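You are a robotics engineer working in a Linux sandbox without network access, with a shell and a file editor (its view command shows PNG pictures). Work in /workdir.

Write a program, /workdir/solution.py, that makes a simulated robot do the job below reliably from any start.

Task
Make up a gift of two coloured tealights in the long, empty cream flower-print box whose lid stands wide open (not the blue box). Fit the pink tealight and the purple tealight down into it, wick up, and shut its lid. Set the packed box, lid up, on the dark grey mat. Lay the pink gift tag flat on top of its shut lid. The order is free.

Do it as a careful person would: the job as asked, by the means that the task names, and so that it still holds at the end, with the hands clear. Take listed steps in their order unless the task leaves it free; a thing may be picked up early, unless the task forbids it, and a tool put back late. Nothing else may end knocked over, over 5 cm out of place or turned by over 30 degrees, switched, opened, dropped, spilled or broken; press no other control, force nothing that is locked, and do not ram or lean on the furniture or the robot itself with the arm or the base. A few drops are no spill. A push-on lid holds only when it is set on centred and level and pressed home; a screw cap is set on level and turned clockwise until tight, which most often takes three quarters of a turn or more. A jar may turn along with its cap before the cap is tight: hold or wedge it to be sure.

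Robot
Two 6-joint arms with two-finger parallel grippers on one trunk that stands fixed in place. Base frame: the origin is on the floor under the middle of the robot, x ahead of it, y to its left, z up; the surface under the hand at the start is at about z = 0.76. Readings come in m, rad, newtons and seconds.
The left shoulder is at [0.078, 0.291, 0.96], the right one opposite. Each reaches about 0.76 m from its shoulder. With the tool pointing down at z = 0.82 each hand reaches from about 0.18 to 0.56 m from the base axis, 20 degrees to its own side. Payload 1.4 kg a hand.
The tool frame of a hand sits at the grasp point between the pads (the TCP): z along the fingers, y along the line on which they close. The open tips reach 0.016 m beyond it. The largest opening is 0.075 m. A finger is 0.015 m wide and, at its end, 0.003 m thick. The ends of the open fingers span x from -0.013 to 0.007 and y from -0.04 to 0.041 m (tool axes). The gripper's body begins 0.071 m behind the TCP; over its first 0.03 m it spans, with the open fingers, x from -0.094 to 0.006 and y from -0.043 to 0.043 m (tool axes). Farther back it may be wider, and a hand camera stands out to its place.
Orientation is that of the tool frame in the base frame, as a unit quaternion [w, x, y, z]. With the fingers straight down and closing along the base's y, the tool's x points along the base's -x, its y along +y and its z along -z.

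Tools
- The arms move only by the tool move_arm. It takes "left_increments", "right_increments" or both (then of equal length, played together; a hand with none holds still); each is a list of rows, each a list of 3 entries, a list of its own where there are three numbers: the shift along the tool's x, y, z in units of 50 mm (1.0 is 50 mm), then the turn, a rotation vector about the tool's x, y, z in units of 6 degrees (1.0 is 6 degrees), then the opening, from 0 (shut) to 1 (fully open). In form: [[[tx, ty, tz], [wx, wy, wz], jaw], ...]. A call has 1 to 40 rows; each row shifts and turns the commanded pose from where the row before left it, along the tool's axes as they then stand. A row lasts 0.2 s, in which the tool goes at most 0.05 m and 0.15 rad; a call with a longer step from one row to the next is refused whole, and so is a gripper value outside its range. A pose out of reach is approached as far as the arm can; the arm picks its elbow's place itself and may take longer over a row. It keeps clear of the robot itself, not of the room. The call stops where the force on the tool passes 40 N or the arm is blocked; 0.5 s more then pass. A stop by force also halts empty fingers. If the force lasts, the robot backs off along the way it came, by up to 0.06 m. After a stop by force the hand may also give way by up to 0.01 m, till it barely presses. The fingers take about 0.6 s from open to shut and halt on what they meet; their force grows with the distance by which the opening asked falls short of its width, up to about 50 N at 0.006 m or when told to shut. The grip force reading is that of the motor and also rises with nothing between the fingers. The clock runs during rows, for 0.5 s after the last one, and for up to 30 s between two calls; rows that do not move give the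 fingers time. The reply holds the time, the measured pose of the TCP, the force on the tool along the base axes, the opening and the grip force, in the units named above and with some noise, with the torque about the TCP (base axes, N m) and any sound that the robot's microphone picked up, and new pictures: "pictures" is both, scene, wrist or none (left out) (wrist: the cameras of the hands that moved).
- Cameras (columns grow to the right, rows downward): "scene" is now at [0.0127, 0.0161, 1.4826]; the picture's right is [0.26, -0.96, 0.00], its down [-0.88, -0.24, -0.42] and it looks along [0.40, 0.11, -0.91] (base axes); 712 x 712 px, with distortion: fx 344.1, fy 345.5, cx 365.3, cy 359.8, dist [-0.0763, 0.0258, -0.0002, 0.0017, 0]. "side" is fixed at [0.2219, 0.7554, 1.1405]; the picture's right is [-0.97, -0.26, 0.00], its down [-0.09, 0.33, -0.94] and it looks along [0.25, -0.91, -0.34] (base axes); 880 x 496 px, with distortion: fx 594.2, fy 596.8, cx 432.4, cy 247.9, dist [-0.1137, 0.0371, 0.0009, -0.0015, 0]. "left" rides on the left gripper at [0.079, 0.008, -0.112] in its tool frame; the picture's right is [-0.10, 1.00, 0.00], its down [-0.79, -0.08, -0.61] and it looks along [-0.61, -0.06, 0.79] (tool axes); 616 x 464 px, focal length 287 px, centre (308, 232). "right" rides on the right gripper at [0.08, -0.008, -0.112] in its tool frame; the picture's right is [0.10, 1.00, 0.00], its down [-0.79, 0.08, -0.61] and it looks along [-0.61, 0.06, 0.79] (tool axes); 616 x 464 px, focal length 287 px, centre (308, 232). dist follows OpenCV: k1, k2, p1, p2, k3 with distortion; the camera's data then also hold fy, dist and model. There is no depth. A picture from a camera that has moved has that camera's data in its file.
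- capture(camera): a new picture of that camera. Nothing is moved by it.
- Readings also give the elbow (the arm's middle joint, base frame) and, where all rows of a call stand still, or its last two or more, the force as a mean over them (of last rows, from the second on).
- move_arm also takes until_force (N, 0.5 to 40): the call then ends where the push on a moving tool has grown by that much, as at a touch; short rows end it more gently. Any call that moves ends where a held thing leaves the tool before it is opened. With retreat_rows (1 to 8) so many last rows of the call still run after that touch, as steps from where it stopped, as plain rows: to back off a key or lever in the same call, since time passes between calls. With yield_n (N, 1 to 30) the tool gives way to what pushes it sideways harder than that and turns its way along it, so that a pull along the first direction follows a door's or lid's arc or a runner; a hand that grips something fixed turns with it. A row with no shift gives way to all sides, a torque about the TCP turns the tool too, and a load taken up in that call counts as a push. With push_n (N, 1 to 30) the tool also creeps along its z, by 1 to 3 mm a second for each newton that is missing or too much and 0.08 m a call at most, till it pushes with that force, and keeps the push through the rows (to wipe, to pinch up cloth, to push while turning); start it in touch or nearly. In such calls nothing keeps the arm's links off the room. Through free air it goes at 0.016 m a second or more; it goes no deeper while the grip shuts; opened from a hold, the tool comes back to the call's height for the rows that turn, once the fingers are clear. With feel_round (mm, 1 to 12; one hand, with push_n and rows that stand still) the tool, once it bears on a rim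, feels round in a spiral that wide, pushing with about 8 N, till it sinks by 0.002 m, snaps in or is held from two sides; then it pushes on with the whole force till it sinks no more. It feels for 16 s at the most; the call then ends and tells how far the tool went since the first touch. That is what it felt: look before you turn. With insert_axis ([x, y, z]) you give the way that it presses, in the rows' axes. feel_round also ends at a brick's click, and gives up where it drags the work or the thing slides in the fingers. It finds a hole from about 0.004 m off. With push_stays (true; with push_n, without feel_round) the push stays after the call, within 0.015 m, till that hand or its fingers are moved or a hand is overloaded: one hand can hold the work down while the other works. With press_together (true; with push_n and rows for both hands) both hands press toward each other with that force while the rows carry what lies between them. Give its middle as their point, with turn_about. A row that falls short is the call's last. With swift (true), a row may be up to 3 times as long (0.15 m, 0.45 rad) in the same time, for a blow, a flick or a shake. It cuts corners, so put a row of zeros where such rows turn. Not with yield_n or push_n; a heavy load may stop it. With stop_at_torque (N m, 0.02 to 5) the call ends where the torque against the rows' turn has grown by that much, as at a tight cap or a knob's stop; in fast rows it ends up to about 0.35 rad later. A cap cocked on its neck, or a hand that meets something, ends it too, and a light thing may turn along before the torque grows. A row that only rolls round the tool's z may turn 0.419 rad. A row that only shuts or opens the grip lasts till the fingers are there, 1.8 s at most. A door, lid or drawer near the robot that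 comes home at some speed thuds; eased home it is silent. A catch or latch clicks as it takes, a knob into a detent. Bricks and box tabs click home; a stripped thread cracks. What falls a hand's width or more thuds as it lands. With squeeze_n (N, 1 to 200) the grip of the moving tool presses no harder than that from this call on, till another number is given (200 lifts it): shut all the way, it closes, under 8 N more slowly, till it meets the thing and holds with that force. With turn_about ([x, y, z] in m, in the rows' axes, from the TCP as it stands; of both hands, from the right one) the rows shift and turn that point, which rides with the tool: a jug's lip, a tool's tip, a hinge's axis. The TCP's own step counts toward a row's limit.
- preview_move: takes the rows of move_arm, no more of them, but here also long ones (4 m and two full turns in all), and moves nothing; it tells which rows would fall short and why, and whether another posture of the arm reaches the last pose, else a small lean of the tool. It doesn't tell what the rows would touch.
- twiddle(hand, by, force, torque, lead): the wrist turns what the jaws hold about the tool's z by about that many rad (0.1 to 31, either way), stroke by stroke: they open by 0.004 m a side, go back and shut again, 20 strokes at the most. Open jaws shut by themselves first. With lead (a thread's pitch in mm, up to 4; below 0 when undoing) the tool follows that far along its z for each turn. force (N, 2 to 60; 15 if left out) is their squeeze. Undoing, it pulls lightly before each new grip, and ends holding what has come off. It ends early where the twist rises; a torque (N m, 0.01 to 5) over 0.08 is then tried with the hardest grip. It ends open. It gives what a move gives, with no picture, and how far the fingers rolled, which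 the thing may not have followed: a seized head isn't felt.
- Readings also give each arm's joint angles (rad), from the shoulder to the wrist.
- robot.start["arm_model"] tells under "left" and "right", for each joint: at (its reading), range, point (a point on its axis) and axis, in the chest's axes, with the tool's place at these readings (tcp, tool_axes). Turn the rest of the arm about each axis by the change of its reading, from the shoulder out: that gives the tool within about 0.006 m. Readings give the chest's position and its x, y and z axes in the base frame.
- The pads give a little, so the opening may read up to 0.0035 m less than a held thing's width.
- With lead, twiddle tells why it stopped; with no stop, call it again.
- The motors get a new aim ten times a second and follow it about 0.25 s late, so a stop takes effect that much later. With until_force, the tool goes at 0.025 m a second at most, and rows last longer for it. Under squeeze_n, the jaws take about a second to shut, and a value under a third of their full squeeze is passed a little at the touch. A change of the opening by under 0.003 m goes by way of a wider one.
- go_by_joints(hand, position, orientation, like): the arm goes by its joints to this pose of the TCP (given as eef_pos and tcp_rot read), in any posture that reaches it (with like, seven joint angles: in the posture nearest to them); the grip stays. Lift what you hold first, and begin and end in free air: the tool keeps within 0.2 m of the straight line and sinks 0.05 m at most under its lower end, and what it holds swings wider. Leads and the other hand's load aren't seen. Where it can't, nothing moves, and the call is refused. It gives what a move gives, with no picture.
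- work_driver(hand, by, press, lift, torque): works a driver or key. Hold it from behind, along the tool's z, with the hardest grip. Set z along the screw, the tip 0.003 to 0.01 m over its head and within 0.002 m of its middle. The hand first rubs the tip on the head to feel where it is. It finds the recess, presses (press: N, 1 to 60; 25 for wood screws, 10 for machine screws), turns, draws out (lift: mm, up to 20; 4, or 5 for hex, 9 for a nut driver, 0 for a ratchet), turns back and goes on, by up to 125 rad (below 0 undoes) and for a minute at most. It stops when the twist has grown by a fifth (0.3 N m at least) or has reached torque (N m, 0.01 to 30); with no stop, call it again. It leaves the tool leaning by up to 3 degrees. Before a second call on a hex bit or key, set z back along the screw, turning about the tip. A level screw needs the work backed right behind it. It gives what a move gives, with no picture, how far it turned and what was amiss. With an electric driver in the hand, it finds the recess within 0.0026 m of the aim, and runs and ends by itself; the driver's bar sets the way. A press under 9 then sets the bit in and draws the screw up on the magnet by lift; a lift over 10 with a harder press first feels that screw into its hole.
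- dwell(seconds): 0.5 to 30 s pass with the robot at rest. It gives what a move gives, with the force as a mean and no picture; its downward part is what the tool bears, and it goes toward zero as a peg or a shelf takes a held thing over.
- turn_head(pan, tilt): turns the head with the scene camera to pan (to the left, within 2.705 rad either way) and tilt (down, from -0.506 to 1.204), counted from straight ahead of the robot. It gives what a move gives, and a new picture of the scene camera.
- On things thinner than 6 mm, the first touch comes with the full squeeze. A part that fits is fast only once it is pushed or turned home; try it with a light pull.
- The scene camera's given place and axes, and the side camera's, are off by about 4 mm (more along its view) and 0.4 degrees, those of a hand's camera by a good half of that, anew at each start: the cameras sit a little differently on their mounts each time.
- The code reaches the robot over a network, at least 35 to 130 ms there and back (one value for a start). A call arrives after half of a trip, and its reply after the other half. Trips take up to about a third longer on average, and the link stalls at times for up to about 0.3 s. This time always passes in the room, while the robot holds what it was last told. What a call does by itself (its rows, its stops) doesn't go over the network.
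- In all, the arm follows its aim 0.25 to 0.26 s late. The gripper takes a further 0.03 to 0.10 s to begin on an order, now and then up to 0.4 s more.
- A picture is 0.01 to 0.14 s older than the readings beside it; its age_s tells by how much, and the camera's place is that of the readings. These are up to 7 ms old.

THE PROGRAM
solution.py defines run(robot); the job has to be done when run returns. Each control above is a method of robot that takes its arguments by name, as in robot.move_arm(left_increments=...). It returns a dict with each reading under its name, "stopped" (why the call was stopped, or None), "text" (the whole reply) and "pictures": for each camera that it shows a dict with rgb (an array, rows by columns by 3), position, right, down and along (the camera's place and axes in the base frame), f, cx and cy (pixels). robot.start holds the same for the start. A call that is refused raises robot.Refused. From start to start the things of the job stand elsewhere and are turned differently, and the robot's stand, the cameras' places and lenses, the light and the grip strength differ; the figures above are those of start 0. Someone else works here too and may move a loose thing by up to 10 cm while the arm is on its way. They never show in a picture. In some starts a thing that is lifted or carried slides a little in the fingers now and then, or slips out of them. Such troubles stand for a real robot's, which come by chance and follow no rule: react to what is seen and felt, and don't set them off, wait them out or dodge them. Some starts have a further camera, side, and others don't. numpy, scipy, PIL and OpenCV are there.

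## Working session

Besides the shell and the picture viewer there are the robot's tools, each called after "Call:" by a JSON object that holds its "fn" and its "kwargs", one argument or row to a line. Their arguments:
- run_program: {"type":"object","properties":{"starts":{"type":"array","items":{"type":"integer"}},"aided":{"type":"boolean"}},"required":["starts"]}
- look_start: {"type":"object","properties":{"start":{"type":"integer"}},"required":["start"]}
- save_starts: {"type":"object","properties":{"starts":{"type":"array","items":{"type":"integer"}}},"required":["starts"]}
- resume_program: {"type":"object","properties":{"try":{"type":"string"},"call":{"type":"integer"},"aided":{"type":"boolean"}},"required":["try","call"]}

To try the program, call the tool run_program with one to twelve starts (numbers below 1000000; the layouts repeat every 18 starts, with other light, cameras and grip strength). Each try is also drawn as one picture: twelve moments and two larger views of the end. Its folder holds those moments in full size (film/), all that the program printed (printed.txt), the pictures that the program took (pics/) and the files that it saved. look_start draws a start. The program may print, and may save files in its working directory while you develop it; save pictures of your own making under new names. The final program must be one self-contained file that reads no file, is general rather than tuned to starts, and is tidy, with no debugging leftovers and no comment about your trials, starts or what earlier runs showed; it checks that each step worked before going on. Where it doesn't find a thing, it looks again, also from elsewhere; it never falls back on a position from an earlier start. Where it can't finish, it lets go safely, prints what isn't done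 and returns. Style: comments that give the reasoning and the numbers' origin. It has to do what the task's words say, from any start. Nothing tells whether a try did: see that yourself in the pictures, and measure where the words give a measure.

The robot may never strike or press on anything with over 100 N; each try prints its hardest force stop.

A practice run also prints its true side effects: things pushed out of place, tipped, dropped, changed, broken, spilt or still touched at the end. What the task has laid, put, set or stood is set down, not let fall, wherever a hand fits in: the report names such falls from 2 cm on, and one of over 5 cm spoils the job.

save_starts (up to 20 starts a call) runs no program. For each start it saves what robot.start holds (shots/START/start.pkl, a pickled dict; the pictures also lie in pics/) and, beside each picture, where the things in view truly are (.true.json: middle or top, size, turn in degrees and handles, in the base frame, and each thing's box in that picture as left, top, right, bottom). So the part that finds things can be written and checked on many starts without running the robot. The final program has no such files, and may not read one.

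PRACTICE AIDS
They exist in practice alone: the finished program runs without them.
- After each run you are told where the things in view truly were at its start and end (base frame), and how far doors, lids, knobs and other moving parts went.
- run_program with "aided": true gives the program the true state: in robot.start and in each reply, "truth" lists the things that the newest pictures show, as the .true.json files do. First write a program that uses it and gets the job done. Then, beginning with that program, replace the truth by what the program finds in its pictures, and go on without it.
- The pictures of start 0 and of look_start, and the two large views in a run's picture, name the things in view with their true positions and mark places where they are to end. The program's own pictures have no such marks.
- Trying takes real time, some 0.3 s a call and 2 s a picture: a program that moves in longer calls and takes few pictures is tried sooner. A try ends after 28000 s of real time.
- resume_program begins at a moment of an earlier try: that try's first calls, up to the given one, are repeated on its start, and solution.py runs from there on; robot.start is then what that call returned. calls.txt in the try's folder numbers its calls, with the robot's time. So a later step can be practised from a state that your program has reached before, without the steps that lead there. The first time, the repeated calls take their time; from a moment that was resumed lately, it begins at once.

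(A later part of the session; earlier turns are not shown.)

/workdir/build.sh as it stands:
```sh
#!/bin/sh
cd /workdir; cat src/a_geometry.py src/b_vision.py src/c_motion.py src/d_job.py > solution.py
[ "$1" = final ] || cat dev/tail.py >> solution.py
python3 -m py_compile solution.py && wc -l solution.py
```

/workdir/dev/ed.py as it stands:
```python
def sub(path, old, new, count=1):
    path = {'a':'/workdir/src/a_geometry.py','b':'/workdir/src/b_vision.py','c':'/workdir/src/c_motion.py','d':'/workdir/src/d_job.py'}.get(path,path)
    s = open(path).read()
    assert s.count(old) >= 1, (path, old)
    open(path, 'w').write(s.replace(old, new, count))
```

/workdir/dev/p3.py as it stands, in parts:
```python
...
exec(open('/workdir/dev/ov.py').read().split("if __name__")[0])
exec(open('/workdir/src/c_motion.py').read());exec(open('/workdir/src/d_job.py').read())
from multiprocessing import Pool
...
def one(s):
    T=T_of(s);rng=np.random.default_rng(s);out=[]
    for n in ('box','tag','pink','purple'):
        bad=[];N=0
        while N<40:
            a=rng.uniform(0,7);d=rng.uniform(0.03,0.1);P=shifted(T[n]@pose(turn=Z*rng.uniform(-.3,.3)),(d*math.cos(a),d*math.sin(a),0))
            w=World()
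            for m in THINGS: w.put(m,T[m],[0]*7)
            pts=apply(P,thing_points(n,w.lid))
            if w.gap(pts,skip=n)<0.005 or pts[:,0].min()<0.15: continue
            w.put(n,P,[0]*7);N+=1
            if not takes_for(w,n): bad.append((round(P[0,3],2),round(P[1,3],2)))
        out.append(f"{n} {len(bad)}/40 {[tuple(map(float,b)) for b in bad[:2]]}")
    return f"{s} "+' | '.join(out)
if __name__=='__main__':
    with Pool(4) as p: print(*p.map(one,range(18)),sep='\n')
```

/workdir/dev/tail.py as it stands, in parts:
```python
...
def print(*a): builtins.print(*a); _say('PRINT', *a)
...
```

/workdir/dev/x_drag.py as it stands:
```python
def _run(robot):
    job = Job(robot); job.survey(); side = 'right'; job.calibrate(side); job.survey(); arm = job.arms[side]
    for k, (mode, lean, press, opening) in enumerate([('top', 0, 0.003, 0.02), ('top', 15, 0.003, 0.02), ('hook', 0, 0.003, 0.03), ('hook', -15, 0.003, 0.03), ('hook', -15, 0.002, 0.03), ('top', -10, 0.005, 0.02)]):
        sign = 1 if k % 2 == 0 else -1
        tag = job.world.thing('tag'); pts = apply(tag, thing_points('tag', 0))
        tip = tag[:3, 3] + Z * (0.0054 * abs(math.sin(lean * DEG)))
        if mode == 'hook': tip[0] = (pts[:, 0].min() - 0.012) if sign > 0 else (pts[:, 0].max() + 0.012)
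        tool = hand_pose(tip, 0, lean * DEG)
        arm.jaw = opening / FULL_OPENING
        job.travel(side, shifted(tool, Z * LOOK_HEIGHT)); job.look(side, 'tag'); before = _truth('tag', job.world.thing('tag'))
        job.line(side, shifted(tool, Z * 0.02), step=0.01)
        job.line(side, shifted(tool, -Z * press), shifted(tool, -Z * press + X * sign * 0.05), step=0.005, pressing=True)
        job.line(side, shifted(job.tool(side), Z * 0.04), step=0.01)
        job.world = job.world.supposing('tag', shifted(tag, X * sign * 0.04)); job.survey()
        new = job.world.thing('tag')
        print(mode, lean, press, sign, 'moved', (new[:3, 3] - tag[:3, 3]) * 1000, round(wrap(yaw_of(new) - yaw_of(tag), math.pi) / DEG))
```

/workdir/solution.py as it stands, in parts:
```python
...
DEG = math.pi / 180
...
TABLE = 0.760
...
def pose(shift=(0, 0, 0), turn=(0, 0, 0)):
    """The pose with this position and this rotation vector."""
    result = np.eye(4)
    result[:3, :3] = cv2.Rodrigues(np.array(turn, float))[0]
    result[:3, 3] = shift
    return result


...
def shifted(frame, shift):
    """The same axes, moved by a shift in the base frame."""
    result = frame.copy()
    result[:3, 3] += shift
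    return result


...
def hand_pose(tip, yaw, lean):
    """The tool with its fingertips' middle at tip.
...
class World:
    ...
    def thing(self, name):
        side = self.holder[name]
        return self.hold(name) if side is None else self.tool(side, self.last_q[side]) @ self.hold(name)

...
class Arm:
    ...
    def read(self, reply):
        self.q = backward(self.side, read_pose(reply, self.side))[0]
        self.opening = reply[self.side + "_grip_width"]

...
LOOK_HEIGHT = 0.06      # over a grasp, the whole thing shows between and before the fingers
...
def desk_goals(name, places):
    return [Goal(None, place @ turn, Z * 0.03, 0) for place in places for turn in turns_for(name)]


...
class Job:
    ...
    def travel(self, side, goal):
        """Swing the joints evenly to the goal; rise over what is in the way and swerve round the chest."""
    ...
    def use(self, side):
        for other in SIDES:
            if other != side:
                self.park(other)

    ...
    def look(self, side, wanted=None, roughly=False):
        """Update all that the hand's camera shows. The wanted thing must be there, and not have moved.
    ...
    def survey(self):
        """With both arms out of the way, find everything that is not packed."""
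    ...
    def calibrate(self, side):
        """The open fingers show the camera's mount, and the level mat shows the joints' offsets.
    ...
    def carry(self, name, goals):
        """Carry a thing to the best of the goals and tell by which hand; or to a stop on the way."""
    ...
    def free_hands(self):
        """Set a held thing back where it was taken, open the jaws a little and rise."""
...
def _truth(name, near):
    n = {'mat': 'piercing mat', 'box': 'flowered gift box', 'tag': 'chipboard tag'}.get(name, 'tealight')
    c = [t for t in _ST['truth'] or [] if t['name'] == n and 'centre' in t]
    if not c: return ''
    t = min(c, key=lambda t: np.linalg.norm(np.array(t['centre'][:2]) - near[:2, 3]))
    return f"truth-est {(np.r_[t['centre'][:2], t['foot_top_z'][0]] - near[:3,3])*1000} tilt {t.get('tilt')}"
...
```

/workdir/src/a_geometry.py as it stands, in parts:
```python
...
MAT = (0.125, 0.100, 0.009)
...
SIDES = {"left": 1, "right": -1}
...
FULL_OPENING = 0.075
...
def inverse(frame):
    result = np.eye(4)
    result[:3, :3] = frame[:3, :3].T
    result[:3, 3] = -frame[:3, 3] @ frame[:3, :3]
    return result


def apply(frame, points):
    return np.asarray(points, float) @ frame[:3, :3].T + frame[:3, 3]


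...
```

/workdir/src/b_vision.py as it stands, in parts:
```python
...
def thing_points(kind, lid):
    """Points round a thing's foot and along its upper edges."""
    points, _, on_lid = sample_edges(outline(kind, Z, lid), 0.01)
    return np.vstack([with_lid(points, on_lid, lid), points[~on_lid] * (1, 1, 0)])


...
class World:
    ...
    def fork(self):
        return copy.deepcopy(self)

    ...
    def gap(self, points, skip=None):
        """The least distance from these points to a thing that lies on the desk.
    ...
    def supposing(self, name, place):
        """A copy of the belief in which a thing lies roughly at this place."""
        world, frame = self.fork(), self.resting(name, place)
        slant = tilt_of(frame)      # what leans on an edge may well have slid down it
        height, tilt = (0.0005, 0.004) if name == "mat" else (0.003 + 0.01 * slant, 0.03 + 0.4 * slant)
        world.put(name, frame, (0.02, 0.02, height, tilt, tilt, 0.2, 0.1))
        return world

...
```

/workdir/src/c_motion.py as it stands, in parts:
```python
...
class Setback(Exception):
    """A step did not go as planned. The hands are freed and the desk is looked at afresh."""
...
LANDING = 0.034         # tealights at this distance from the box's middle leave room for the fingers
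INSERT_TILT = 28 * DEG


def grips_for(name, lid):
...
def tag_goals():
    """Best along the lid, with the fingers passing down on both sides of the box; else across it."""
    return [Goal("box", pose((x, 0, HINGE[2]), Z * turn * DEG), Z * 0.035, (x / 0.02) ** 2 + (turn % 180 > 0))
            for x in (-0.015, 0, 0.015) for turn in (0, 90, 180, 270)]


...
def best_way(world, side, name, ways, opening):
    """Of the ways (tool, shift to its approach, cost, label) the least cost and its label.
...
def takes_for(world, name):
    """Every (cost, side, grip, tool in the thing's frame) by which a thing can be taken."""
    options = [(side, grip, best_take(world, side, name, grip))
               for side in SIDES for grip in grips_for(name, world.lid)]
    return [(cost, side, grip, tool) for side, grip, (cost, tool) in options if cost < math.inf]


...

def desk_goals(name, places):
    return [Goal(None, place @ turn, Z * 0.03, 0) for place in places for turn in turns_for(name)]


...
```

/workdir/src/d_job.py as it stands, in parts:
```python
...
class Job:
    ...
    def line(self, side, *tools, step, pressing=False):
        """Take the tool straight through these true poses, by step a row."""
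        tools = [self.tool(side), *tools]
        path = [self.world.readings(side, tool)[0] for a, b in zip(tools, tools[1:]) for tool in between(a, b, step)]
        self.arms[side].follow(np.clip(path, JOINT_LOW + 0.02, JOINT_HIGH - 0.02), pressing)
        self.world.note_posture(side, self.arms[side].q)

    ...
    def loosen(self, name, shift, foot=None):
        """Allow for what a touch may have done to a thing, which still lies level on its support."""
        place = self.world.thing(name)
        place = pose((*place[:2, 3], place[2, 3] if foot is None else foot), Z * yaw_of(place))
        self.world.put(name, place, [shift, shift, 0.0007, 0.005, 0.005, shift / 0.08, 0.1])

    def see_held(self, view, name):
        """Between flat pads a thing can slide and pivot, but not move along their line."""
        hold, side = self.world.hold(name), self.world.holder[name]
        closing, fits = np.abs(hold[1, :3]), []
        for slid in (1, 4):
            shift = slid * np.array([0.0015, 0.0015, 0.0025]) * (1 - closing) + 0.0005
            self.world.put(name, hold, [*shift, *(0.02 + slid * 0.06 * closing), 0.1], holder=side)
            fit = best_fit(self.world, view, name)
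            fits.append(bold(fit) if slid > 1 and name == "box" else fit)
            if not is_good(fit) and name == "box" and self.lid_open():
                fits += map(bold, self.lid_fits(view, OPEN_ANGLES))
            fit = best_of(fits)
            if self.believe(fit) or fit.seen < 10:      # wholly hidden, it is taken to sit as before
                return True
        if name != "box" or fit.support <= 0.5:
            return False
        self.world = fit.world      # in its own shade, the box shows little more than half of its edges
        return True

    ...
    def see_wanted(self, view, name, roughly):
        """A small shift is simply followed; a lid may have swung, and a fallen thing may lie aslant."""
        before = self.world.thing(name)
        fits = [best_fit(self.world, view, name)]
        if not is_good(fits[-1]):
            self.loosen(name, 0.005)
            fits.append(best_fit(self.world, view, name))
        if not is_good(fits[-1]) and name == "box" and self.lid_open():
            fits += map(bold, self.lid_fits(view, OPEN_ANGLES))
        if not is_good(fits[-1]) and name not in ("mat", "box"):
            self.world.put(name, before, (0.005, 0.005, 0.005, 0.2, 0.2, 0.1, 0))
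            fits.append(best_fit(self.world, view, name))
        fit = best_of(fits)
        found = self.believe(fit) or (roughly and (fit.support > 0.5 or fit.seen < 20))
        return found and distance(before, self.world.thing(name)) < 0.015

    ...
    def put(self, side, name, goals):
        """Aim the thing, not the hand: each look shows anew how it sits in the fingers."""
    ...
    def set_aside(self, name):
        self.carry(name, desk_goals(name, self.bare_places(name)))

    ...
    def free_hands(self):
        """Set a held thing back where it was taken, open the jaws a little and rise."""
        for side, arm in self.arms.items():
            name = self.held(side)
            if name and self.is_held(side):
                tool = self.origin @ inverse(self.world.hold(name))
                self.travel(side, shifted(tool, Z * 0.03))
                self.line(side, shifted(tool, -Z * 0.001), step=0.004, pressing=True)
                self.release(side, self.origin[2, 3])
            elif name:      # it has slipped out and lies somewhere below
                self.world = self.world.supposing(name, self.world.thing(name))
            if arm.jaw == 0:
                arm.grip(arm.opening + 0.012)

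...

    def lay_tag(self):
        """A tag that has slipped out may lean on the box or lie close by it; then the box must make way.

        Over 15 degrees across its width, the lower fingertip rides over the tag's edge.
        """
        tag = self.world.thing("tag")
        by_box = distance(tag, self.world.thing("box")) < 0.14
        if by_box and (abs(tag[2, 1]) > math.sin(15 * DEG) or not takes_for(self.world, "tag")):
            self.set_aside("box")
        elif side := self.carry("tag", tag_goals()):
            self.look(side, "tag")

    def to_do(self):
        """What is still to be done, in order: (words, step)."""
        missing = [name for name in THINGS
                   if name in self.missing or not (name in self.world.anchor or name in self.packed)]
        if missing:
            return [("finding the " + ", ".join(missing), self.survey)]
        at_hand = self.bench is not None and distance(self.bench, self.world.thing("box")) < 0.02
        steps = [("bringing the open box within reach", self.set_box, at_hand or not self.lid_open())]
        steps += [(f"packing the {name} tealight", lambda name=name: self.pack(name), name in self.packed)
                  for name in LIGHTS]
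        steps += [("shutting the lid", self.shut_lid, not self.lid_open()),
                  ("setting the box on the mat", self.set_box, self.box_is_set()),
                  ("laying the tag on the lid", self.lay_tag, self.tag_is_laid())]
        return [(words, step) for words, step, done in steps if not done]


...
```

Call:
{"fn": "run_program", "kwargs": {
  "starts": [7],
  "aided": true
}}

```text
start 7: the program crashed; ended at 90 s after 25 calls; force stops 0; side effects: none; picture: runs/042_start7/film.png
truly, at the start (base frame, m): tealight middle [0.505, -0.065, 0.772], turned 175.0 degrees; flowered gift box top [0.485, 0.055, 0.766], turned 99.0 degrees; tealight middle [0.5, 0.253, 0.767], turned 160.0 degrees; flowered gift box lid middle [0.455, 0.05, 0.805], turned to 120.2 degrees (shut 0.0, open 135.0); flowered gift box middle [0.485, 0.055, 0.774], turned 99.0 degrees; piercing mat top [0.299, 0.052, 0.769], turned -159.0 degrees; chipboard tag middle [0.249, -0.162, 0.761], turned 99.0 degrees; piercing mat middle [0.299, 0.052, 0.764], turned -155.0 degrees; peach paper sheet middle [0.495, -0.4, 0.76], its own corners [[0.417, -0.298, 0.761], [0.425, -0.508, 0.76], [0.573, -0.502, 0.76], [0.565, -0.292, 0.76]], 100% lying open; powdered tag middle [0.455, -0.625, 0.761], turned -85.0 degrees; ribbon middle [0.55, 0.137, 0.771], its own corners [[0.52, 0.152, 0.776], [0.52, 0.152, 0.767], [0.531, 0.107, 0.767], [0.53, 0.107, 0.776]], 13% lying open; peach ribbon spool middle [0.552, 0.137, 0.771], turned -90.0 degrees; rubber stamp middle [0.63, -0.44, 0.773], turned -80.0 degrees; glue stick middle [0.64, -0.53, 0.808], turned -90.0 degrees; ink pad lid middle [0.64, -0.34, 0.773], turned -90.0 degrees; grid pad middle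 [0.57, 0.002, 0.762], turned -90.0 degrees
truly, at the end (base frame, m): tealight middle [0.505, -0.065, 0.772], turned 175.0 degrees; flowered gift box top [0.485, 0.055, 0.766], turned 99.0 degrees; tealight middle [0.5, 0.253, 0.767], turned 160.0 degrees; flowered gift box lid middle [0.455, 0.05, 0.805], turned to 120.2 degrees (shut 0.0, open 135.0); flowered gift box middle [0.485, 0.055, 0.774], turned 99.0 degrees; piercing mat top [0.299, 0.052, 0.769], turned -159.0 degrees; chipboard tag middle [0.279, -0.163, 0.761], turned 99.0 degrees; piercing mat middle [0.299, 0.052, 0.764], turned -155.0 degrees; bone folder middle [0.529, -0.106, 0.768], turned -148.0 degrees; ball stylus middle [0.559, -0.132, 0.77], turned -164.0 degrees; peach paper sheet middle [0.495, -0.4, 0.76], its own corners [[0.417, -0.298, 0.761], [0.425, -0.508, 0.76], [0.573, -0.502, 0.76], [0.565, -0.292, 0.76]], 100% lying open; grid pad middle [0.57, 0.002, 0.762], turned -90.0 degrees; tape runner middle [0.635, -0.178, 0.773], turned 6.0 degrees; paper piercer middle [0.582, 0.034, 0.77], turned -64.0 degrees; finished gift middle [0.646, -0.042, 0.782], turned -132.0 degrees; ink pad lid middle [0.64, -0.34, 0.773], turned -90.0 degrees
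truly, parts that move: flowered gift box lid turns from 0 (shut) to 135 (open) degrees: 120.2 at the start, 120.2 to 120.2 on the way, 120.2 at the end
top 0 0.003 1 moved [31.3 -0.3  0.8] -1
Traceback (most recent call last):
  File "solution.py", line 1698, in run
    try: _run(_Robot(robot))
         ~~~~^^^^^^^^^^^^^^^
  File "solution.py", line 1713, in _run
    job.line(side, shifted(tool, -Z * press), shifted(tool, -Z * press + X * sign * 0.05), step=0.005, pressing=True)
    ~~~~~~~~^^^^^^^^^^^^^^^^^^^^^^^^^^^^^^^^^^^^^^^^^^^^^^^^^^^^^^^^^^^^^^^^^^^^^^^^^^^^^^^^^^^^^^^^^^^^^^^^^^^^^^^^^
  File "solution.py", line 1664, in g
    r = f(s, *a, **k)
  File "solution.py", line 1139, in line
    self.arms[side].follow(np.clip(path, JOINT_LOW + 0.02, JOINT_HIGH - 0.02), pressing)
    ~~~~~~~~~~~~~~~~~~~~~~^^^^^^^^^^^^^^^^^^^^^^^^^^^^^^^^^^^^^^^^^^^^^^^^^^^^^^^^^^^^^^
  File "solution.py", line 863, in follow
    self.send(rows, last)
    ~~~~~~~~~^^^^^^^^^^^^
  File "solution.py", line 839, in send
    raise Setback(f"the {self.side} arm stopped: {reply['stopped'] or 'it fell short'}")
<run_path>.Setback: the right arm stopped: it fell short
```

```bash
cd /workdir && python3 - <<'E'
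s=open('dev/x_drag.py').read()
s=s.replace("[('top', 0, 0.003, 0.02), ('top', 15, 0.003, 0.02), ('hook', 0, 0.003, 0.03), ('hook', -15, 0.003, 0.03), ('hook', -15, 0.002, 0.03), ('top', -10, 0.005, 0.02)]",
 "[('hook', -15, 0.003, 0.03), ('top', -10, 0.003, 0.02), ('top', 0, 0.0015, 0.02), ('top', 0, 0.006, 0.02), ('hook', -15, 0.0015, 0.03), ('hook', -25, 0.003, 0.0)]")
s=s.replace("sign = 1 if k % 2 == 0 else -1","sign = 1\n        if job.world.thing('tag')[0, 3] > 0.32: job.carry('tag', desk_goals('tag', [pose((0.27, -0.16, TABLE), Z * (1.2 + k * 0.15))])); job.survey()")
s=s.replace("side = 'right'; job.calibrate(side)","side = 'right'; job.calibrate('left'); job.calibrate(side)").replace("        arm.jaw = opening","        job.use(side); arm.jaw = opening")
open('dev/x_drag.py','w').write(s)
E
./build.sh; cat dev/x_drag.py >> solution.py
```

```text
1700 solution.py
```

Call:
{"fn": "run_program", "kwargs": {
  "starts": [7],
  "aided": true
}}

```text
start 7: the program crashed; ended at 104 s after 24 calls; force stops 0; side effects: none; picture: runs/043_start7/film.png
truly, at the start (base frame, m): tealight middle [0.505, -0.065, 0.772], turned 175.0 degrees; flowered gift box top [0.485, 0.055, 0.766], turned 99.0 degrees; tealight middle [0.5, 0.253, 0.767], turned 160.0 degrees; flowered gift box lid middle [0.455, 0.05, 0.805], turned to 120.2 degrees (shut 0.0, open 135.0); flowered gift box middle [0.485, 0.055, 0.774], turned 99.0 degrees; piercing mat top [0.299, 0.052, 0.769], turned -159.0 degrees; chipboard tag middle [0.249, -0.162, 0.761], turned 99.0 degrees; piercing mat middle [0.299, 0.052, 0.764], turned -155.0 degrees; peach paper sheet middle [0.495, -0.4, 0.76], its own corners [[0.417, -0.298, 0.761], [0.425, -0.508, 0.76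], [0.573, -0.502, 0.76], [0.565, -0.292, 0.76]], 100% lying open; powdered tag middle [0.455, -0.625, 0.761], turned -85.0 degrees; ribbon middle [0.55, 0.137, 0.771], its own corners [[0.52, 0.152, 0.776], [0.52, 0.152, 0.767], [0.531, 0.107, 0.767], [0.53, 0.107, 0.776]], 13% lying open; peach ribbon spool middle [0.552, 0.137, 0.771], turned -90.0 degrees; rubber stamp middle [0.63, -0.44, 0.773], turned -80.0 degrees; glue stick middle [0.64, -0.53, 0.808], turned -90.0 degrees; ink pad lid middle [0.64, -0.34, 0.773], turned -90.0 degrees; grid pad middle [0.57, 0.002, 0.762], turned -90.0 degrees
truly, at the end (base frame, m): tealight middle [0.505, -0.065, 0.772], turned 175.0 degrees; flowered gift box top [0.485, 0.055, 0.766], turned 99.0 degrees; tealight middle [0.5, 0.253, 0.767], turned 160.0 degrees; flowered gift box lid middle [0.455, 0.05, 0.805], turned to 120.2 degrees (shut 0.0, open 135.0); flowered gift box middle [0.485, 0.055, 0.774], turned 99.0 degrees; piercing mat top [0.299, 0.052, 0.769], turned -159.0 degrees; chipboard tag middle [0.249, -0.162, 0.761], turned 99.0 degrees; piercing mat middle [0.299, 0.052, 0.764], turned -155.0 degrees; bone folder middle [0.529, -0.106, 0.768], turned -148.0 degrees; ball stylus middle [0.559, -0.132, 0.77], turned -164.0 degrees; peach paper sheet middle [0.495, -0.4, 0.76], its own corners [[0.417, -0.298, 0.761], [0.425, -0.508, 0.76], [0.573, -0.502, 0.76], [0.565, -0.292, 0.76]], 100% lying open; grid pad middle [0.57, 0.002, 0.762], turned -90.0 degrees; tape runner middle [0.635, -0.178, 0.773], turned 6.0 degrees; score board middle [0.5, 0.604, 0.767], turned -90.0 degrees; chipboard tag middle [0.465, 0.4, 0.761], turned -82.0 degrees; paper piercer middle [0.582, 0.034, 0.77], turned -64.0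 degrees
truly, parts that move: flowered gift box lid turns from 0 (shut) to 135 (open) degrees: 120.2 at the start, 120.2 to 120.2 on the way, 120.2 at the end
Traceback (most recent call last):
  File "solution.py", line 1698, in run
    try: _run(_Robot(robot))
         ~~~~^^^^^^^^^^^^^^^
  File "solution.py", line 1712, in _run
    job.travel(side, shifted(tool, Z * LOOK_HEIGHT)); job.look(side, 'tag'); before = _truth('tag', job.world.thing('tag'))
                                                      ~~~~~~~~^^^^^^^^^^^^^
  File "solution.py", line 1292, in look
    raise Setback(f"the {wanted} is not where it was")
<run_path>.Setback: the tag is not where it was
```

```bash
cd /workdir && python3 - <<'E'
s=open('dev/x_drag.py').read()
s=s.replace("job.travel(side, shifted(tool, Z * LOOK_HEIGHT)); job.look(side, 'tag'); before = _truth('tag', job.world.thing('tag'))",
"job.travel(side, hand_pose(tag[:3, 3] + Z * LOOK_HEIGHT, 0, lean * DEG)); job.look(side, 'tag', roughly=True); tool = shifted(tool, job.world.thing('tag')[:3, 3] - tag[:3, 3]); tag = job.world.thing('tag')")
open('dev/x_drag.py','w').write(s)
E
./build.sh; cat dev/x_drag.py >> solution.py
```

```text
1700 solution.py
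```

Call:
{"fn": "run_program", "kwargs": {
  "starts": [7],
  "aided": true
}}

```text
start 7: the program crashed; ended at 216 s after 67 calls; force stops 0; side effects: pink tag is still touched; picture: runs/044_start7/film.png
truly, at the start (base frame, m): tealight middle [0.505, -0.065, 0.772], turned 175.0 degrees; flowered gift box top [0.485, 0.055, 0.766], turned 99.0 degrees; tealight middle [0.5, 0.253, 0.767], turned 160.0 degrees; flowered gift box lid middle [0.455, 0.05, 0.805], turned to 120.2 degrees (shut 0.0, open 135.0); flowered gift box middle [0.485, 0.055, 0.774], turned 99.0 degrees; piercing mat top [0.299, 0.052, 0.769], turned -159.0 degrees; chipboard tag middle [0.249, -0.162, 0.761], turned 99.0 degrees; piercing mat middle [0.299, 0.052, 0.764], turned -155.0 degrees; peach paper sheet middle [0.495, -0.4, 0.76], its own corners [[0.417, -0.298, 0.761], [0.425, -0.508, 0.76], [0.573, -0.502, 0.76], [0.565, -0.292, 0.76]], 100% lying open; powdered tag middle [0.455, -0.625, 0.761], turned -85.0 degrees; ribbon middle [0.55, 0.137, 0.771], its own corners [[0.52, 0.152, 0.776], [0.52, 0.152, 0.767], [0.531, 0.107, 0.767], [0.53, 0.107, 0.776]], 13% lying open; peach ribbon spool middle [0.552, 0.137, 0.771], turned -90.0 degrees; rubber stamp middle [0.63, -0.44, 0.773], turned -80.0 degrees; glue stick middle [0.64, -0.53, 0.808], turned -90.0 degrees; ink pad lid middle [0.64, -0.34, 0.773], turned -90.0 degrees; grid pad middle [0.57, 0.002, 0.762], turned -90.0 degrees
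truly, at the end (base frame, m): tealight middle [0.505, -0.065, 0.772], turned 175.0 degrees; flowered gift box top [0.485, 0.055, 0.766], turned 99.0 degrees; tealight middle [0.5, 0.253, 0.767], turned 160.0 degrees; flowered gift box lid middle [0.455, 0.05, 0.805], turned to 120.2 degrees (shut 0.0, open 135.0); flowered gift box middle [0.485, 0.055, 0.774], turned 99.0 degrees; piercing mat top [0.299, 0.052, 0.769], turned -159.0 degrees; chipboard tag middle [0.293, -0.159, 0.761], turned 95.0 degrees; piercing mat middle [0.299, 0.052, 0.764], turned -155.0 degrees; bone folder middle [0.529, -0.106, 0.768], turned -148.0 degrees; ball stylus middle [0.559, -0.132, 0.77], turned -164.0 degrees; peach paper sheet middle [0.495, -0.4, 0.76], its own corners [[0.417, -0.298, 0.761], [0.425, -0.508, 0.76], [0.573, -0.502, 0.76], [0.565, -0.292, 0.76]], 100% lying open; grid pad middle [0.57, 0.002, 0.762], turned -90.0 degrees; tape runner middle [0.635, -0.178, 0.773], turned 6.0 degrees; paper piercer middle [0.582, 0.034, 0.77], turned -64.0 degrees; finished gift middle [0.646, -0.042, 0.782], turned -132.0 degrees; ink pad lid middle [0.64, -0.34, 0.773], turned -90.0 degrees
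truly, parts that move: flowered gift box lid turns from 0 (shut) to 135 (open) degrees: 120.2 at the start, 120.2 to 120.2 on the way, 120.2 at the end
hook -15 0.003 1 moved [32.4  1.2  1.7] -9
top -10 0.003 1 moved [24.8  0.   1.3] -1
top 0 0.0015 1 moved [27.   0.5  0.9] 0
Traceback (most recent call last):
  File "solution.py", line 1698, in run
    try: _run(_Robot(robot))
         ~~~~^^^^^^^^^^^^^^^
  File "solution.py", line 1714, in _run
    job.line(side, shifted(tool, -Z * press), shifted(tool, -Z * press + X * sign * 0.05), step=0.005, pressing=True)
    ~~~~~~~~^^^^^^^^^^^^^^^^^^^^^^^^^^^^^^^^^^^^^^^^^^^^^^^^^^^^^^^^^^^^^^^^^^^^^^^^^^^^^^^^^^^^^^^^^^^^^^^^^^^^^^^^^
  File "solution.py", line 1664, in g
    r = f(s, *a, **k)
  File "solution.py", line 1139, in line
    self.arms[side].follow(np.clip(path, JOINT_LOW + 0.02, JOINT_HIGH - 0.02), pressing)
    ~~~~~~~~~~~~~~~~~~~~~~^^^^^^^^^^^^^^^^^^^^^^^^^^^^^^^^^^^^^^^^^^^^^^^^^^^^^^^^^^^^^^
  File "solution.py", line 863, in follow
    self.send(rows, last)
    ~~~~~~~~~^^^^^^^^^^^^
  File "solution.py", line 839, in send
    raise Setback(f"the {self.side} arm stopped: {reply['stopped'] or 'it fell short'}")
<run_path>.Setback: the right arm stopped: it fell short
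```

```bash
cd /workdir && grep -h "line r\|PRINT\|fit .* right tag" runs/044_start7/out.txt runs/042_start7/out.txt | grep -B5 "PRINT" | cut -c1-150
```

```text
      fit 24 right tag 1.00/30 s2 d [-0.3 -0.5 -0.6] at [ 247.5 -164.3  760.7] tilt 0.2 yaw 98.9 truth-est [ 1.5  2.3 -0.7] tilt 0
   25 line r to [ 210.8 -164.3  797.6] err [-0.6 -1.2 -2.2] rot [-0.1 -0.4  0.1] f [1.3, -1.4, 2.1] w 0.0301
   26 line r to [ 260.8 -164.3  774.6] err [-7.3 -0.5  4.8] rot [-0.   2.1 -0.2] f [-3.1, -0.8, 2.3] w 0.0301
   27 line r to [ 253.5 -164.8  819.4] err [ 0.5 -0.9  0. ] rot [ 0.1  0.  -0.1] f [-0.1, 0.0, -2.8] w 0.0301
   28 line r to [ 152.3 -553.7  976. ] err [-0.3 -1.3 -3.1] rot [ 0.2 -0.2  0.1] f [0.5, -0.6, -3.1] w 0.0301
PRINT hook -15 0.003 1 moved [32.4  1.2  1.7] -9
--
      fit 31 right tag 1.00/29 s1 d [ 0.2 -0.4 -1.3] at [ 280.4 -163.5  761.2] tilt 0.2 yaw 90.2 truth-est [ 1.6  2.5 -1.2] tilt 0
   32 line r to [ 283.2 -163.5  797.9] err [-0.1  1.2 -0.2] rot [ 0.1  0.2 -0.1] f [-0.4, -1.4, 1.8] w 0.0198
   33 line r to [ 333.2 -163.5  774.9] err [-8.5  0.3  4.6] rot [-0.3  1.9  0. ] f [-4.9, -1.6, 3.3] w 0.0198
   34 line r to [ 324.7 -163.2  819.5] err [ 0.6  1.6 -2.5] rot [ 0.1 -0.1  0.2] f [-2.7, -0.8, -1.5] w 0.0198
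   35 line r to [ 152.3 -553.7  976. ] err [-0.7  0.4  2.6] rot [-0.3  0.1  0. ] f [1.4, -2.0, -1.6] w 0.0198
PRINT top -10 0.003 1 moved [24.8  0.   1.3] -1
--
      fit 38 right tag 1.00/28 s1 d [ 0.5 -0.2 -1.1] at [ 305.9 -163.7  761.4] tilt 0.4 yaw 89.9 truth-est [ 1.1  2.7 -1.4] tilt 0
   39 line r to [ 305.9 -163.7  797.4] err [-0.3 -0.3  0.1] rot [-0.2 -0.3  0. ] f [1.8, 0.2, 0.8] w 0.0198
   40 line r to [ 355.9 -163.7  775.9] err [-4.3  1.1  2.4] rot [ 0.3  1.  -0.1] f [-4.2, -1.0, 2.6] w 0.0198
   41 line r to [ 351.6 -162.6  818.3] err [ 0.3 -0.3 -0.3] rot [-0.  -0.1  0. ] f [-1.4, 0.6, -2.7] w 0.0198
   42 line r to [ 152.3 -553.7  976. ] err [ 0.3 -0.6  0.5] rot [0.2 0.1 0.2] f [3.1, -4.3, 0.4] w 0.0198
PRINT top 0 0.0015 1 moved [27.   0.5  0.9] 0
--
      fit 15 right tag 1.00/28 s1 d [-0.2  0.2 -0.6] at [ 244.3 -164.1  760.7] tilt 0.2 yaw 99.0 truth-est [ 4.7  2.1 -0.7] tilt 0
   16 line r to [ 243.5 -164.8  797.6] err [ 0.  -0.2  0.3] rot [ 0.  -0.  -0.2] f [0.0, 0.1, 1.6] w 0.0202
   17 line r to [ 293.5 -164.8  774.6] err [-8.8 -2.   4.1] rot [-0.3  2.4  0.3] f [-5.4, -0.1, 3.9] w 0.0202
   18 line r to [ 284.7 -166.8  818.7] err [ 1.2  0.3 -0.2] rot [ 0.2 -0.2 -0.1] f [1.0, 0.3, -2.7] w 0.0202
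   19 line r to [ 152.3 -553.7  976. ] err [-0.2 -0.2  0.7] rot [-0.1  0.4  0.3] f [-0.2, -0.6, -2.5] w 0.0202
PRINT top 0 0.003 1 moved [31.3 -0.3  0.8] -1
```

```bash
cd /workdir && sed -n '/FAULT tag/,$p' runs/041_start5/out.txt | grep "PRINT\|== take\|== put\|grip (0,)\|fit .* \(left\|right\) tag\|fit .* \(left\|right\) box.*tilt [1-9][0-9]*$" | awk '/fit/{if(n++>2)next} /==|PRINT/{n=0} {print}' | cut -c1-160 | head -90
```

```text
PRINT FAULT tag -0.095 0.02 20
   111 grip (0,) -> 0.0009 moved [ 0.5 -0.4  1.4] f [2.2, -2.8, -0.6]
   112 grip (0,) -> 0.0009 moved [ 0.1 -0.  -0. ] f [1.2, -2.6, -0.6]
PRINT Looking afresh: dropped on purpose
== take right tag lean 0 at [-0.  0. 16.] call 115
      fit 117 right tag 1.00/34 s3 d [ 0.4  0.2 -1.1] at [343.1 -15.  779.8] tilt 23.8 yaw -21.4 truth-est [ -0.1  -2.  -19.8] tilt 25
      fit 119 right tag 1.00/32 s1 d [-0.1 -0.1  0.3] at [343.1 -15.2 780.2] tilt 23.9 yaw -21.3 truth-est [ -0.1  -1.8 -20.2] tilt 25
   122 grip (0,) -> 0.0511 moved [-1.8 -0.9 -7. ] f [-0.1, -1.3, 1.3]
      fit 124 right tag 0.63/19 s16 d [ 3.  -0.8  3.3] at [347.3 -18.  821.1] tilt 14.6 yaw -25.2 truth-est [  6.7  -5.  -23.1] tilt 21 BAD
PRINT Looking afresh: the tag is not seen in the hand
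   125 grip (0,) -> 0.0509 moved [0.1 0.1 0.1] f [-0.4, -0.5, -2.1]
== take right tag lean 0 at [-0.  0. 16.] call 131
      fit 133 right tag 1.00/44 s8 d [ 1.1 -0.9 -2. ] at [351.7 -21.7 778. ] tilt 20.4 yaw 152.2 truth-est [  0.3  -0.3 -18. ] tilt 21
      fit 135 right tag 1.00/33 s2 d [ 0.2 -0.1 -0.5] at [351.8 -22.  777.7] tilt 20.7 yaw 152.4 truth-est [  0.2   0.  -17.7] tilt 21
   137 grip (0,) -> 0.0495 moved [-0.6 -0.4 -1.8] f [0.3, 0.8, 1.0]
      fit 139 right tag 1.00/18 s1 d [ 0.7 -0.3 -0.1] at [351.3 -24.  813.9] tilt 21.0 yaw -28.0 truth-est [ -0.3   0.  -17.9] tilt 21
PRINT FAULT tag 0 0.028 0
   142 grip (0,) -> 0.0001 moved [0.  0.1 0. ] f [0.1, 0.1, 0.6]
   143 grip (0,) -> 0.0001 moved [0. 0. 0.] f [0.6, 1.1, 0.2]
PRINT Looking afresh: dropped on purpose
      fit 148 left tag 0.98/44 s1 d [-1.4  0.4  5.6] at [265.8  45.9 789.8] tilt 23.0 yaw -40.8 truth-est [  0.2   0.1 -20.8] tilt 37
      fit 151 left tag 0.93/44 s30 d [ 1.8 -0.4 -4.6] at [269.   46.3 784. ] tilt 34.1 yaw -40.7 truth-est [ -3.   -0.3 -15. ] tilt 37 BAD
      fit 153 left tag 0.98/44 s33 d [ 0.6  0.5 -3.6] at [268.8  46.1 784.6] tilt 35.1 yaw -40.7 truth-est [ -2.8  -0.1 -15.6] tilt 37 BAD
PRINT aside box
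== take right box lean 0 at [-60.  -0.  23.] call 164
      fit 166 right tag 0.55/33 s2 d [ 0.2  0.3 -0.9] at [268.5  45.  787.7] tilt 24.8 yaw -40.6 truth-est [ -2.5   1.  -18.7] tilt 37 BAD
      fit 168 right tag 0.55/33 s4 d [ 0.3  0.3 -1.3] at [268.7  44.7 787.4] tilt 25.7 yaw -40.5 truth-est [ -2.7   1.3 -18.4] tilt 37 BAD
   172 grip (0,) -> 0.039 moved [-1.4 -0.9 -2.3] f [-2.6, -2.1, 0.7]
      fit 174 right tag 0.80/15 s9 d [ 0.6  0.4 -2.5] at [268.9  44.9 786.2] tilt 28.4 yaw -40.6 truth-est [ -8.9  -5.9 -17.2] tilt 56
== put right box call 174
      fit 176 right box 1.00/35 s1 d [ 0.6 -0.5 -1.5] at [ 361.4 -122.8  786.1] tilt 0.8 yaw 120.0 lid 0 truth-est [-5.4  1.8  3.9] tilt 1
      fit 178 right box 1.00/35 s0 d [-0.2  0.1  0.3] at [ 359.8 -120.   772.1] tilt 0.5 yaw 119.9 lid 0 truth-est [-4.8  0.   2.9] tilt 2
PRINT aside tag
== take left tag lean 0 at [-0.  0. 16.] call 185
      fit 187 left tag 0.67/36 s12 d [ 0.4  0.3 -0.7] at [269.7  43.2 788. ] tilt 27.9 yaw -40.3 truth-est [ -1.7   5.8 -19. ] tilt 0
      fit 189 left tag 0.12/32 s1 d [ 0.   0.  -0.1] at [269.7  43.2 787.9] tilt 28.7 yaw -40.3 truth-est [ -1.7   5.8 -18.9] tilt 0 BAD
      fit 189 left tag 0.74/31 s20 d [-8.2  5.7 -1. ] at [261.5  48.8 786.9] tilt 0.1 yaw -41.3 truth-est [  6.5   0.2 -17.9] tilt 0
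   194 grip (0,) -> 0.0 moved [-2.1  1.1 -3.8] f [0.2, 0.8, 0.9]
PRINT Looking afresh: the tag is not between the fingers
PRINT aside tag
== take left tag lean 0 at [-0.  0. 16.] call 197
      fit 199 left tag 0.84/44 s100 d [ 1.5  1.7 -3.2] at [268.5  47.9 783.8] tilt 0.1 yaw -40.4 truth-est [ -0.5   1.1 -14.8] tilt 0 BAD
      fit 199 left tag 0.86/44 s8 d [ 2.5  3.7 -0.4] at [269.5  49.9 786.6] tilt 0.0 yaw -40.5 truth-est [ -1.5  -0.9 -17.6] tilt 0
      fit 201 left tag 0.86/44 s20 d [-0.1 -0.  -1. ] at [269.3  50.  785.6] tilt 0.0 yaw -40.6 truth-est [ -1.3  -1.  -16.6] tilt 0
   205 grip (0,) -> 0.0 moved [-1.3  1.3 -2.9] f [-2.3, 0.4, 1.2]
PRINT Looking afresh: the tag is not between the fingers
PRINT aside tag
== take left tag lean 0 at [-0.  0. 16.] call 208
      fit 210 left tag 0.84/44 s79 d [ 1.6  1.7 -2.9] at [268.9  48.  782.7] tilt 0.1 yaw -40.4 truth-est [ -0.9   1.  -13.7] tilt 0 BAD
      fit 210 left tag 0.86/44 s5 d [ 2.1  3.5 -0.3] at [269.4  49.8 785.3] tilt 0.0 yaw -40.7 truth-est [ -1.4  -0.8 -16.3] tilt 0
      fit 212 left tag 0.86/44 s13 d [-0.   0.  -0.8] at [269.4  49.9 784.4] tilt 0.0 yaw -40.6 truth-est [ -1.4  -0.9 -15.4] tilt 0
   215 grip (0,) -> 0.0002 moved [-0.6  1.3 -3.6] f [-1.5, 1.3, 0.8]
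PRINT Looking afresh: the tag is not between the fingers
      fit 220 left tag 1.00/44 s4 d [ 0.2 -0.5  0.6] at [269.1  50.4 770.2] tilt 1.6 yaw -40.9 truth-est [-1.1 -1.4 -1.2] tilt 0
      fit 223 left tag 1.00/44 s8 d [ 0.   0.3 -0.5] at [269.6  51.1 769.7] tilt 0.6 yaw -40.9 truth-est [-1.6 -2.1 -0.7] tilt 0
      fit 225 left tag 1.00/44 s6 d [ 0.6 -0.3  0.1] at [270.4  50.3 769.8] tilt 0.4 yaw -40.8 truth-est [-2.4 -1.3 -0.8] tilt 0
PRINT aside tag
== take left tag lean 0 at [-0.  0. 16.] call 236
      fit 238 left tag 1.00/44 s3 d [ 0. -0.  0.] at [270.6  49.  770.1] tilt 0.2 yaw -40.6 truth-est [-2.6  0.  -1.1] tilt 0
      fit 240 left tag 1.00/42 s3 d [ 0.  -0.1 -0. ] at [270.6  48.8 770.2] tilt 0.2 yaw -40.5 truth-est [-2.6  0.2 -1.2] tilt 0
   242 grip (0,) -> 0.0495 moved [-0.2 -0.2  0. ] f [0.7, -0.1, 3.6]
      fit 244 left tag 1.00/21 s1 d [-0.   0.4  0.4] at [269.5  49.9 804.9] tilt 2.0 yaw -40.9 truth-est [-1.5  0.1 -2.9] tilt 1
== put left tag call 244
      fit 247 left tag 1.00/19 s1 d [-0.  -0.2 -2.2] at [402.8 199.8 787.8] tilt 1.5 yaw 60.3 truth-est [-4.8  1.2  0.2] tilt 2
      fit 249 left tag 1.00/21 s0 d [-0.1  0.2 -0.2] at [399.5 200.3 770. ] tilt 0.5 yaw 60.0 truth-est [-4.5  0.7  1. ] tilt 1
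== take right box lean 0 at [ 0. -0. 23.] call 254
   262 grip (0,) -> 0.0392 moved [-2.2 -0.8 -2.4] f [-2.0, -0.8, 1.2]
== put right box call 264
      fit 266 right tag 1.00/44 s0 d [-0. -0.  0.] at [398.3 200.8 760. ] tilt 0.0 yaw 59.8 truth-est [-2.3  0.2 -0. ] tilt 0
      fit 268 right box 0.89/36 s1 d [-0.4  0.5  0.5] at [291.3  67.3 780.4] tilt 0.7 yaw 150.0 lid 0 truth-est [-10.3   3.7  -0.4] tilt 1
      fit 268 right tag 1.00/41 s1 d [-0.1 -0.1  0. ] at [398.3 200.8 760.1] tilt 0.0 yaw 59.8 truth-est [-2.3  0.2 -0.1] tilt 0
== take left tag lean 0 at [-0.  0. 16.] call 275
      fit 277 left tag 1.00/44 s2 d [ 0.3 -0.  -0.1] at [399.4 200.2 760. ] tilt 0.0 yaw 59.7 truth-est [-3.4  0.8 -0. ] tilt 0
      fit 279 left tag 0.00/36 s0 d [-0. -0.  0.] at [399.4 200.2 760. ] tilt 0.0 yaw 59.7 truth-est [20.6 67.8 -0. ] tilt 0 BAD
      fit 279 left tag 0.06/36 s0 d [-2.1  1.2  0. ] at [397.4 201.3 760. ] tilt 0.0 yaw 60.6 truth-est [22.6 66.7 -0. ] tilt 0 BAD
PRINT Looking afresh: the tag is not where it was
== take left tag lean 0 at [-0.  0. 16.] call 281
      fit 283 left tag 1.00/44 s2 d [ 1.6  1.  -2.5] at [423.4 267.  760. ] tilt 0.2 yaw 59.5 truth-est [-3.4  1.   0. ] tilt 0
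      fit 285 left tag 1.00/44 s1 d [ 0.2  0.1 -0.3] at [423.5 267.1 759.7] tilt 0.4 yaw 59.5 truth-est [-3.5  0.9  0.3] tilt 0
   287 grip (0,) -> 0.0494 moved [ 0.7 -0.4 -0.2] f [1.5, 1.0, 5.4]
      fit 289 left tag 1.00/19 s0 d [-0.   0.4 -1.2] at [422.8 266.8 790.4] tilt 0.3 yaw 59.8 truth-est [-3.8  1.2  0.6] tilt 0
PRINT FAULT tag 0 -0.045 90
   292 grip (0,) -> 0.004 moved [-0.3  0.   0. ] f [1.9, -0.3, 0.2]
   293 grip (0,) -> 0.0001 moved [ 0. -0. -0.] f [2.6, -0.7, -0.1]
PRINT Looking afresh: dropped on purpose
== take left tag lean 0 at [-0.  0. 16.] call 296
      fit 298 left tag 1.00/44 s3 d [-0.7  0.4  1.8] at [312.  108.7 782.6] tilt 20.4 yaw 60.1 truth-est [ -4.    1.3 -16.6] tilt 18
      fit 300 left tag 1.00/43 s1 d [-0.1  0.   0.7] at [311.9 108.7 783.3] tilt 20.5 yaw 60.1 truth-est [ -3.9   1.3 -17.3] tilt 18
   302 grip (0,) -> 0.0498 moved [-2.2  0.6 -1.1] f [-2.0, 1.6, 1.7]
      fit 304 left tag 1.00/19 s0 d [-0.3 -0.3 -0.1] at [313.7 109.3 822.3] tilt 21.2 yaw 60.0 truth-est [ -3.7   0.7 -17.3] tilt 19
```

```bash
cd /workdir && python3 - <<'E'
exec(open('/workdir/dev/ed.py').read())
sub('c','''def desk_goals(name, places):''','''def best_draw(world):
    """The side, the tool on the tag's middle, and the least shift along the desk after which a grip fits."""
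    tag, points = world.thing("tag"), thing_points("tag", 0)
    tools = [hand_pose(tag[:3, 3] + Z * 0.0054 * math.sin(lean * DEG), yaw * DEG, -lean * DEG)
             for yaw in range(-90, 91, 30) for lean in (0, 10, 20)]
    for length, heading in itertools.product((0.03, 0.05, 0.07), (0, 30, -30, 60, -60, 90, -90, 135, -135)):
        shift, future = apply(pose(turn=Z * heading * DEG), X * length), world.fork()
        future.put("tag", shifted(tag, shift), [0] * 7)
        if world.gap(apply(future.thing("tag"), points), skip="tag") > 0.012 and takes_for(future, "tag"):
            ways = [(tool, shift + Z * LOOK_HEIGHT, 0, tool) for tool in tools]
            _, tool, side = min(((*best_way(world, side, "tag", ways, DRAW_OPENING), side) for side in SIDES),
                                key=lambda option: option[0])
            if tool is not None:
                return side, tool, shift
    raise Setback("no hand reaches the tag")


def desk_goals(name, places):''')
sub('c','''INSERT_TILT = 28 * DEG
''','''INSERT_TILT = 28 * DEG
DRAW_OPENING = 0.02     # two fingertips so far apart keep a drawn tag from turning
''')
s=open('src/d_job.py').read()
s=s[:s.index('    def lay_tag(self):')]+'''    def draw_tag_out(self):
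        """The fingertips press on it by 2 mm, some 3 N. It follows them for two thirds of the way."""
        side, tool, shift = best_draw(self.world)
        tool = inverse(self.world.thing("tag")) @ tool

        def at(offset):
            return shifted(self.world.thing("tag") @ tool, offset)

        self.use(side)
        self.arms[side].jaw = DRAW_OPENING / FULL_OPENING
        self.travel(side, at(shift + Z * LOOK_HEIGHT))
        self.look(side, "tag")
        self.line(side, at(Z * 0.012), step=0.01)
        self.line(side, at(-Z * 0.002), at(1.5 * shift - Z * 0.002), step=0.005, pressing=True)
        self.line(side, at(1.5 * shift + Z * 0.03), step=0.01)
        self.suppose("tag", shift)

    def lay_tag(self):
        """A tag that was moved or has slipped out may lie where no grip fits, or lean on the box.

        Leaning by over 15 degrees across its width, it slips under the lower fingertip.
        """
        tag, free = self.world.thing("tag"), takes_for(self.world, "tag")
        if tag[2, 3] > TABLE + MAT[2] - 0.002 and (not free or abs(tag[2, 1]) > math.sin(15 * DEG)):
            self.set_aside("box")
            self.suppose("tag")
        elif not free:
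            self.draw_tag_out()
        elif side := self.carry("tag", tag_goals()):
            self.look(side, "tag")

'''+s[s.index('    def to_do(self):'):]
open('src/d_job.py','w').write(s)
sub('d','''    def see_held(self, view, name):''','''    def suppose(self, name, shift=(0, 0, 0)):
        """Take a thing to have come to rest somewhere about here, until a picture tells more."""
        self.world = self.world.supposing(name, shifted(self.world.thing(name), shift))

    def see_held(self, view, name):''')
sub('d','''                self.world = self.world.supposing(name, self.world.thing(name))
''','''                self.suppose(name)
''')
sub('d','''            self.loosen(name, 0.005)
            raise Setback(f"the {name} is not between the fingers")''','''            self.suppose(name)
            raise Setback(f"the {name} is not between the fingers")''')
s=open('dev/p3.py').read()
s=s.replace("for n in ('box','tag','pink','purple'):","for n in ('tag',):").replace("if not takes_for(w,n): bad.append((round(P[0,3],2),round(P[1,3],2)))","""if not takes_for(w,n):
                w.put('box',T['mat']@pose(Z*MAT[2]),[0]*7,lid=0)
                if takes_for(w,n): continue
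                try: sd,tool,sh=best_draw(w); print(end=f'{np.linalg.norm(sh)*100:.0f}',flush=True)
                except Setback: bad.append((round(P[0,3],3),round(P[1,3],3)))""").replace("bad[:2]","bad")
open('dev/p4.py','w').write(s)
E
time python3 dev/p4.py
```

```text
35335335333533333533353535757353355753533333333353333735353333553530 tag 0/40 []
1 tag 0/40 []
2 tag 0/40 []
3 tag 0/40 []
4 tag 0/40 []
5 tag 1/40 [(0.194, 0.01)]
6 tag 0/40 []
7 tag 1/40 [(0.176, -0.197)]
8 tag 0/40 []
9 tag 0/40 []
10 tag 0/40 []
11 tag 0/40 []
12 tag 0/40 []
13 tag 0/40 []
14 tag 0/40 []
15 tag 0/40 []
16 tag 0/40 []
17 tag 0/40 []
real	0m7.233s
user	0m13.598s
sys	0m0.160s
```

```bash
cd /workdir && cat > dev/x_drag.py <<'E'

def _run(robot):
    job = Job(robot); job.survey(); job.calibrate('left'); job.calibrate('right'); job.survey()
    global best_draw
    keep = best_draw
    def back(world):
        tag = world.thing('tag'); shift = X * max(-0.04, (0.185 - tag[0, 3]))
        side = 'right' if tag[1, 3] < 0.02 else 'left'
        return side, hand_pose(tag[:3, 3] + X * 0.012 + Z * 0.001, 0, -10 * DEG), shift
    best_draw = back
    for _ in range(3):
        if job.world.thing('tag')[0, 3] > 0.2:
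            try: job.draw_tag_out()
            except Setback as e: print(e); job.suppose('tag')
            job.survey(); print('tag at', job.world.thing('tag')[:3, 3] * 1000)
    best_draw = keep
    for _ in range(5):
        try:
            if takes_for(job.world, 'tag'): job.set_aside('tag'); job.survey(); print('carried'); return
            job.draw_tag_out()
        except Setback as e: print(e); job.free_hands()
        job.survey(); print('drawn to', job.world.thing('tag')[:3, 3] * 1000)
E
./build.sh; cat dev/x_drag.py >> solution.py
```

```text
1741 solution.py
```

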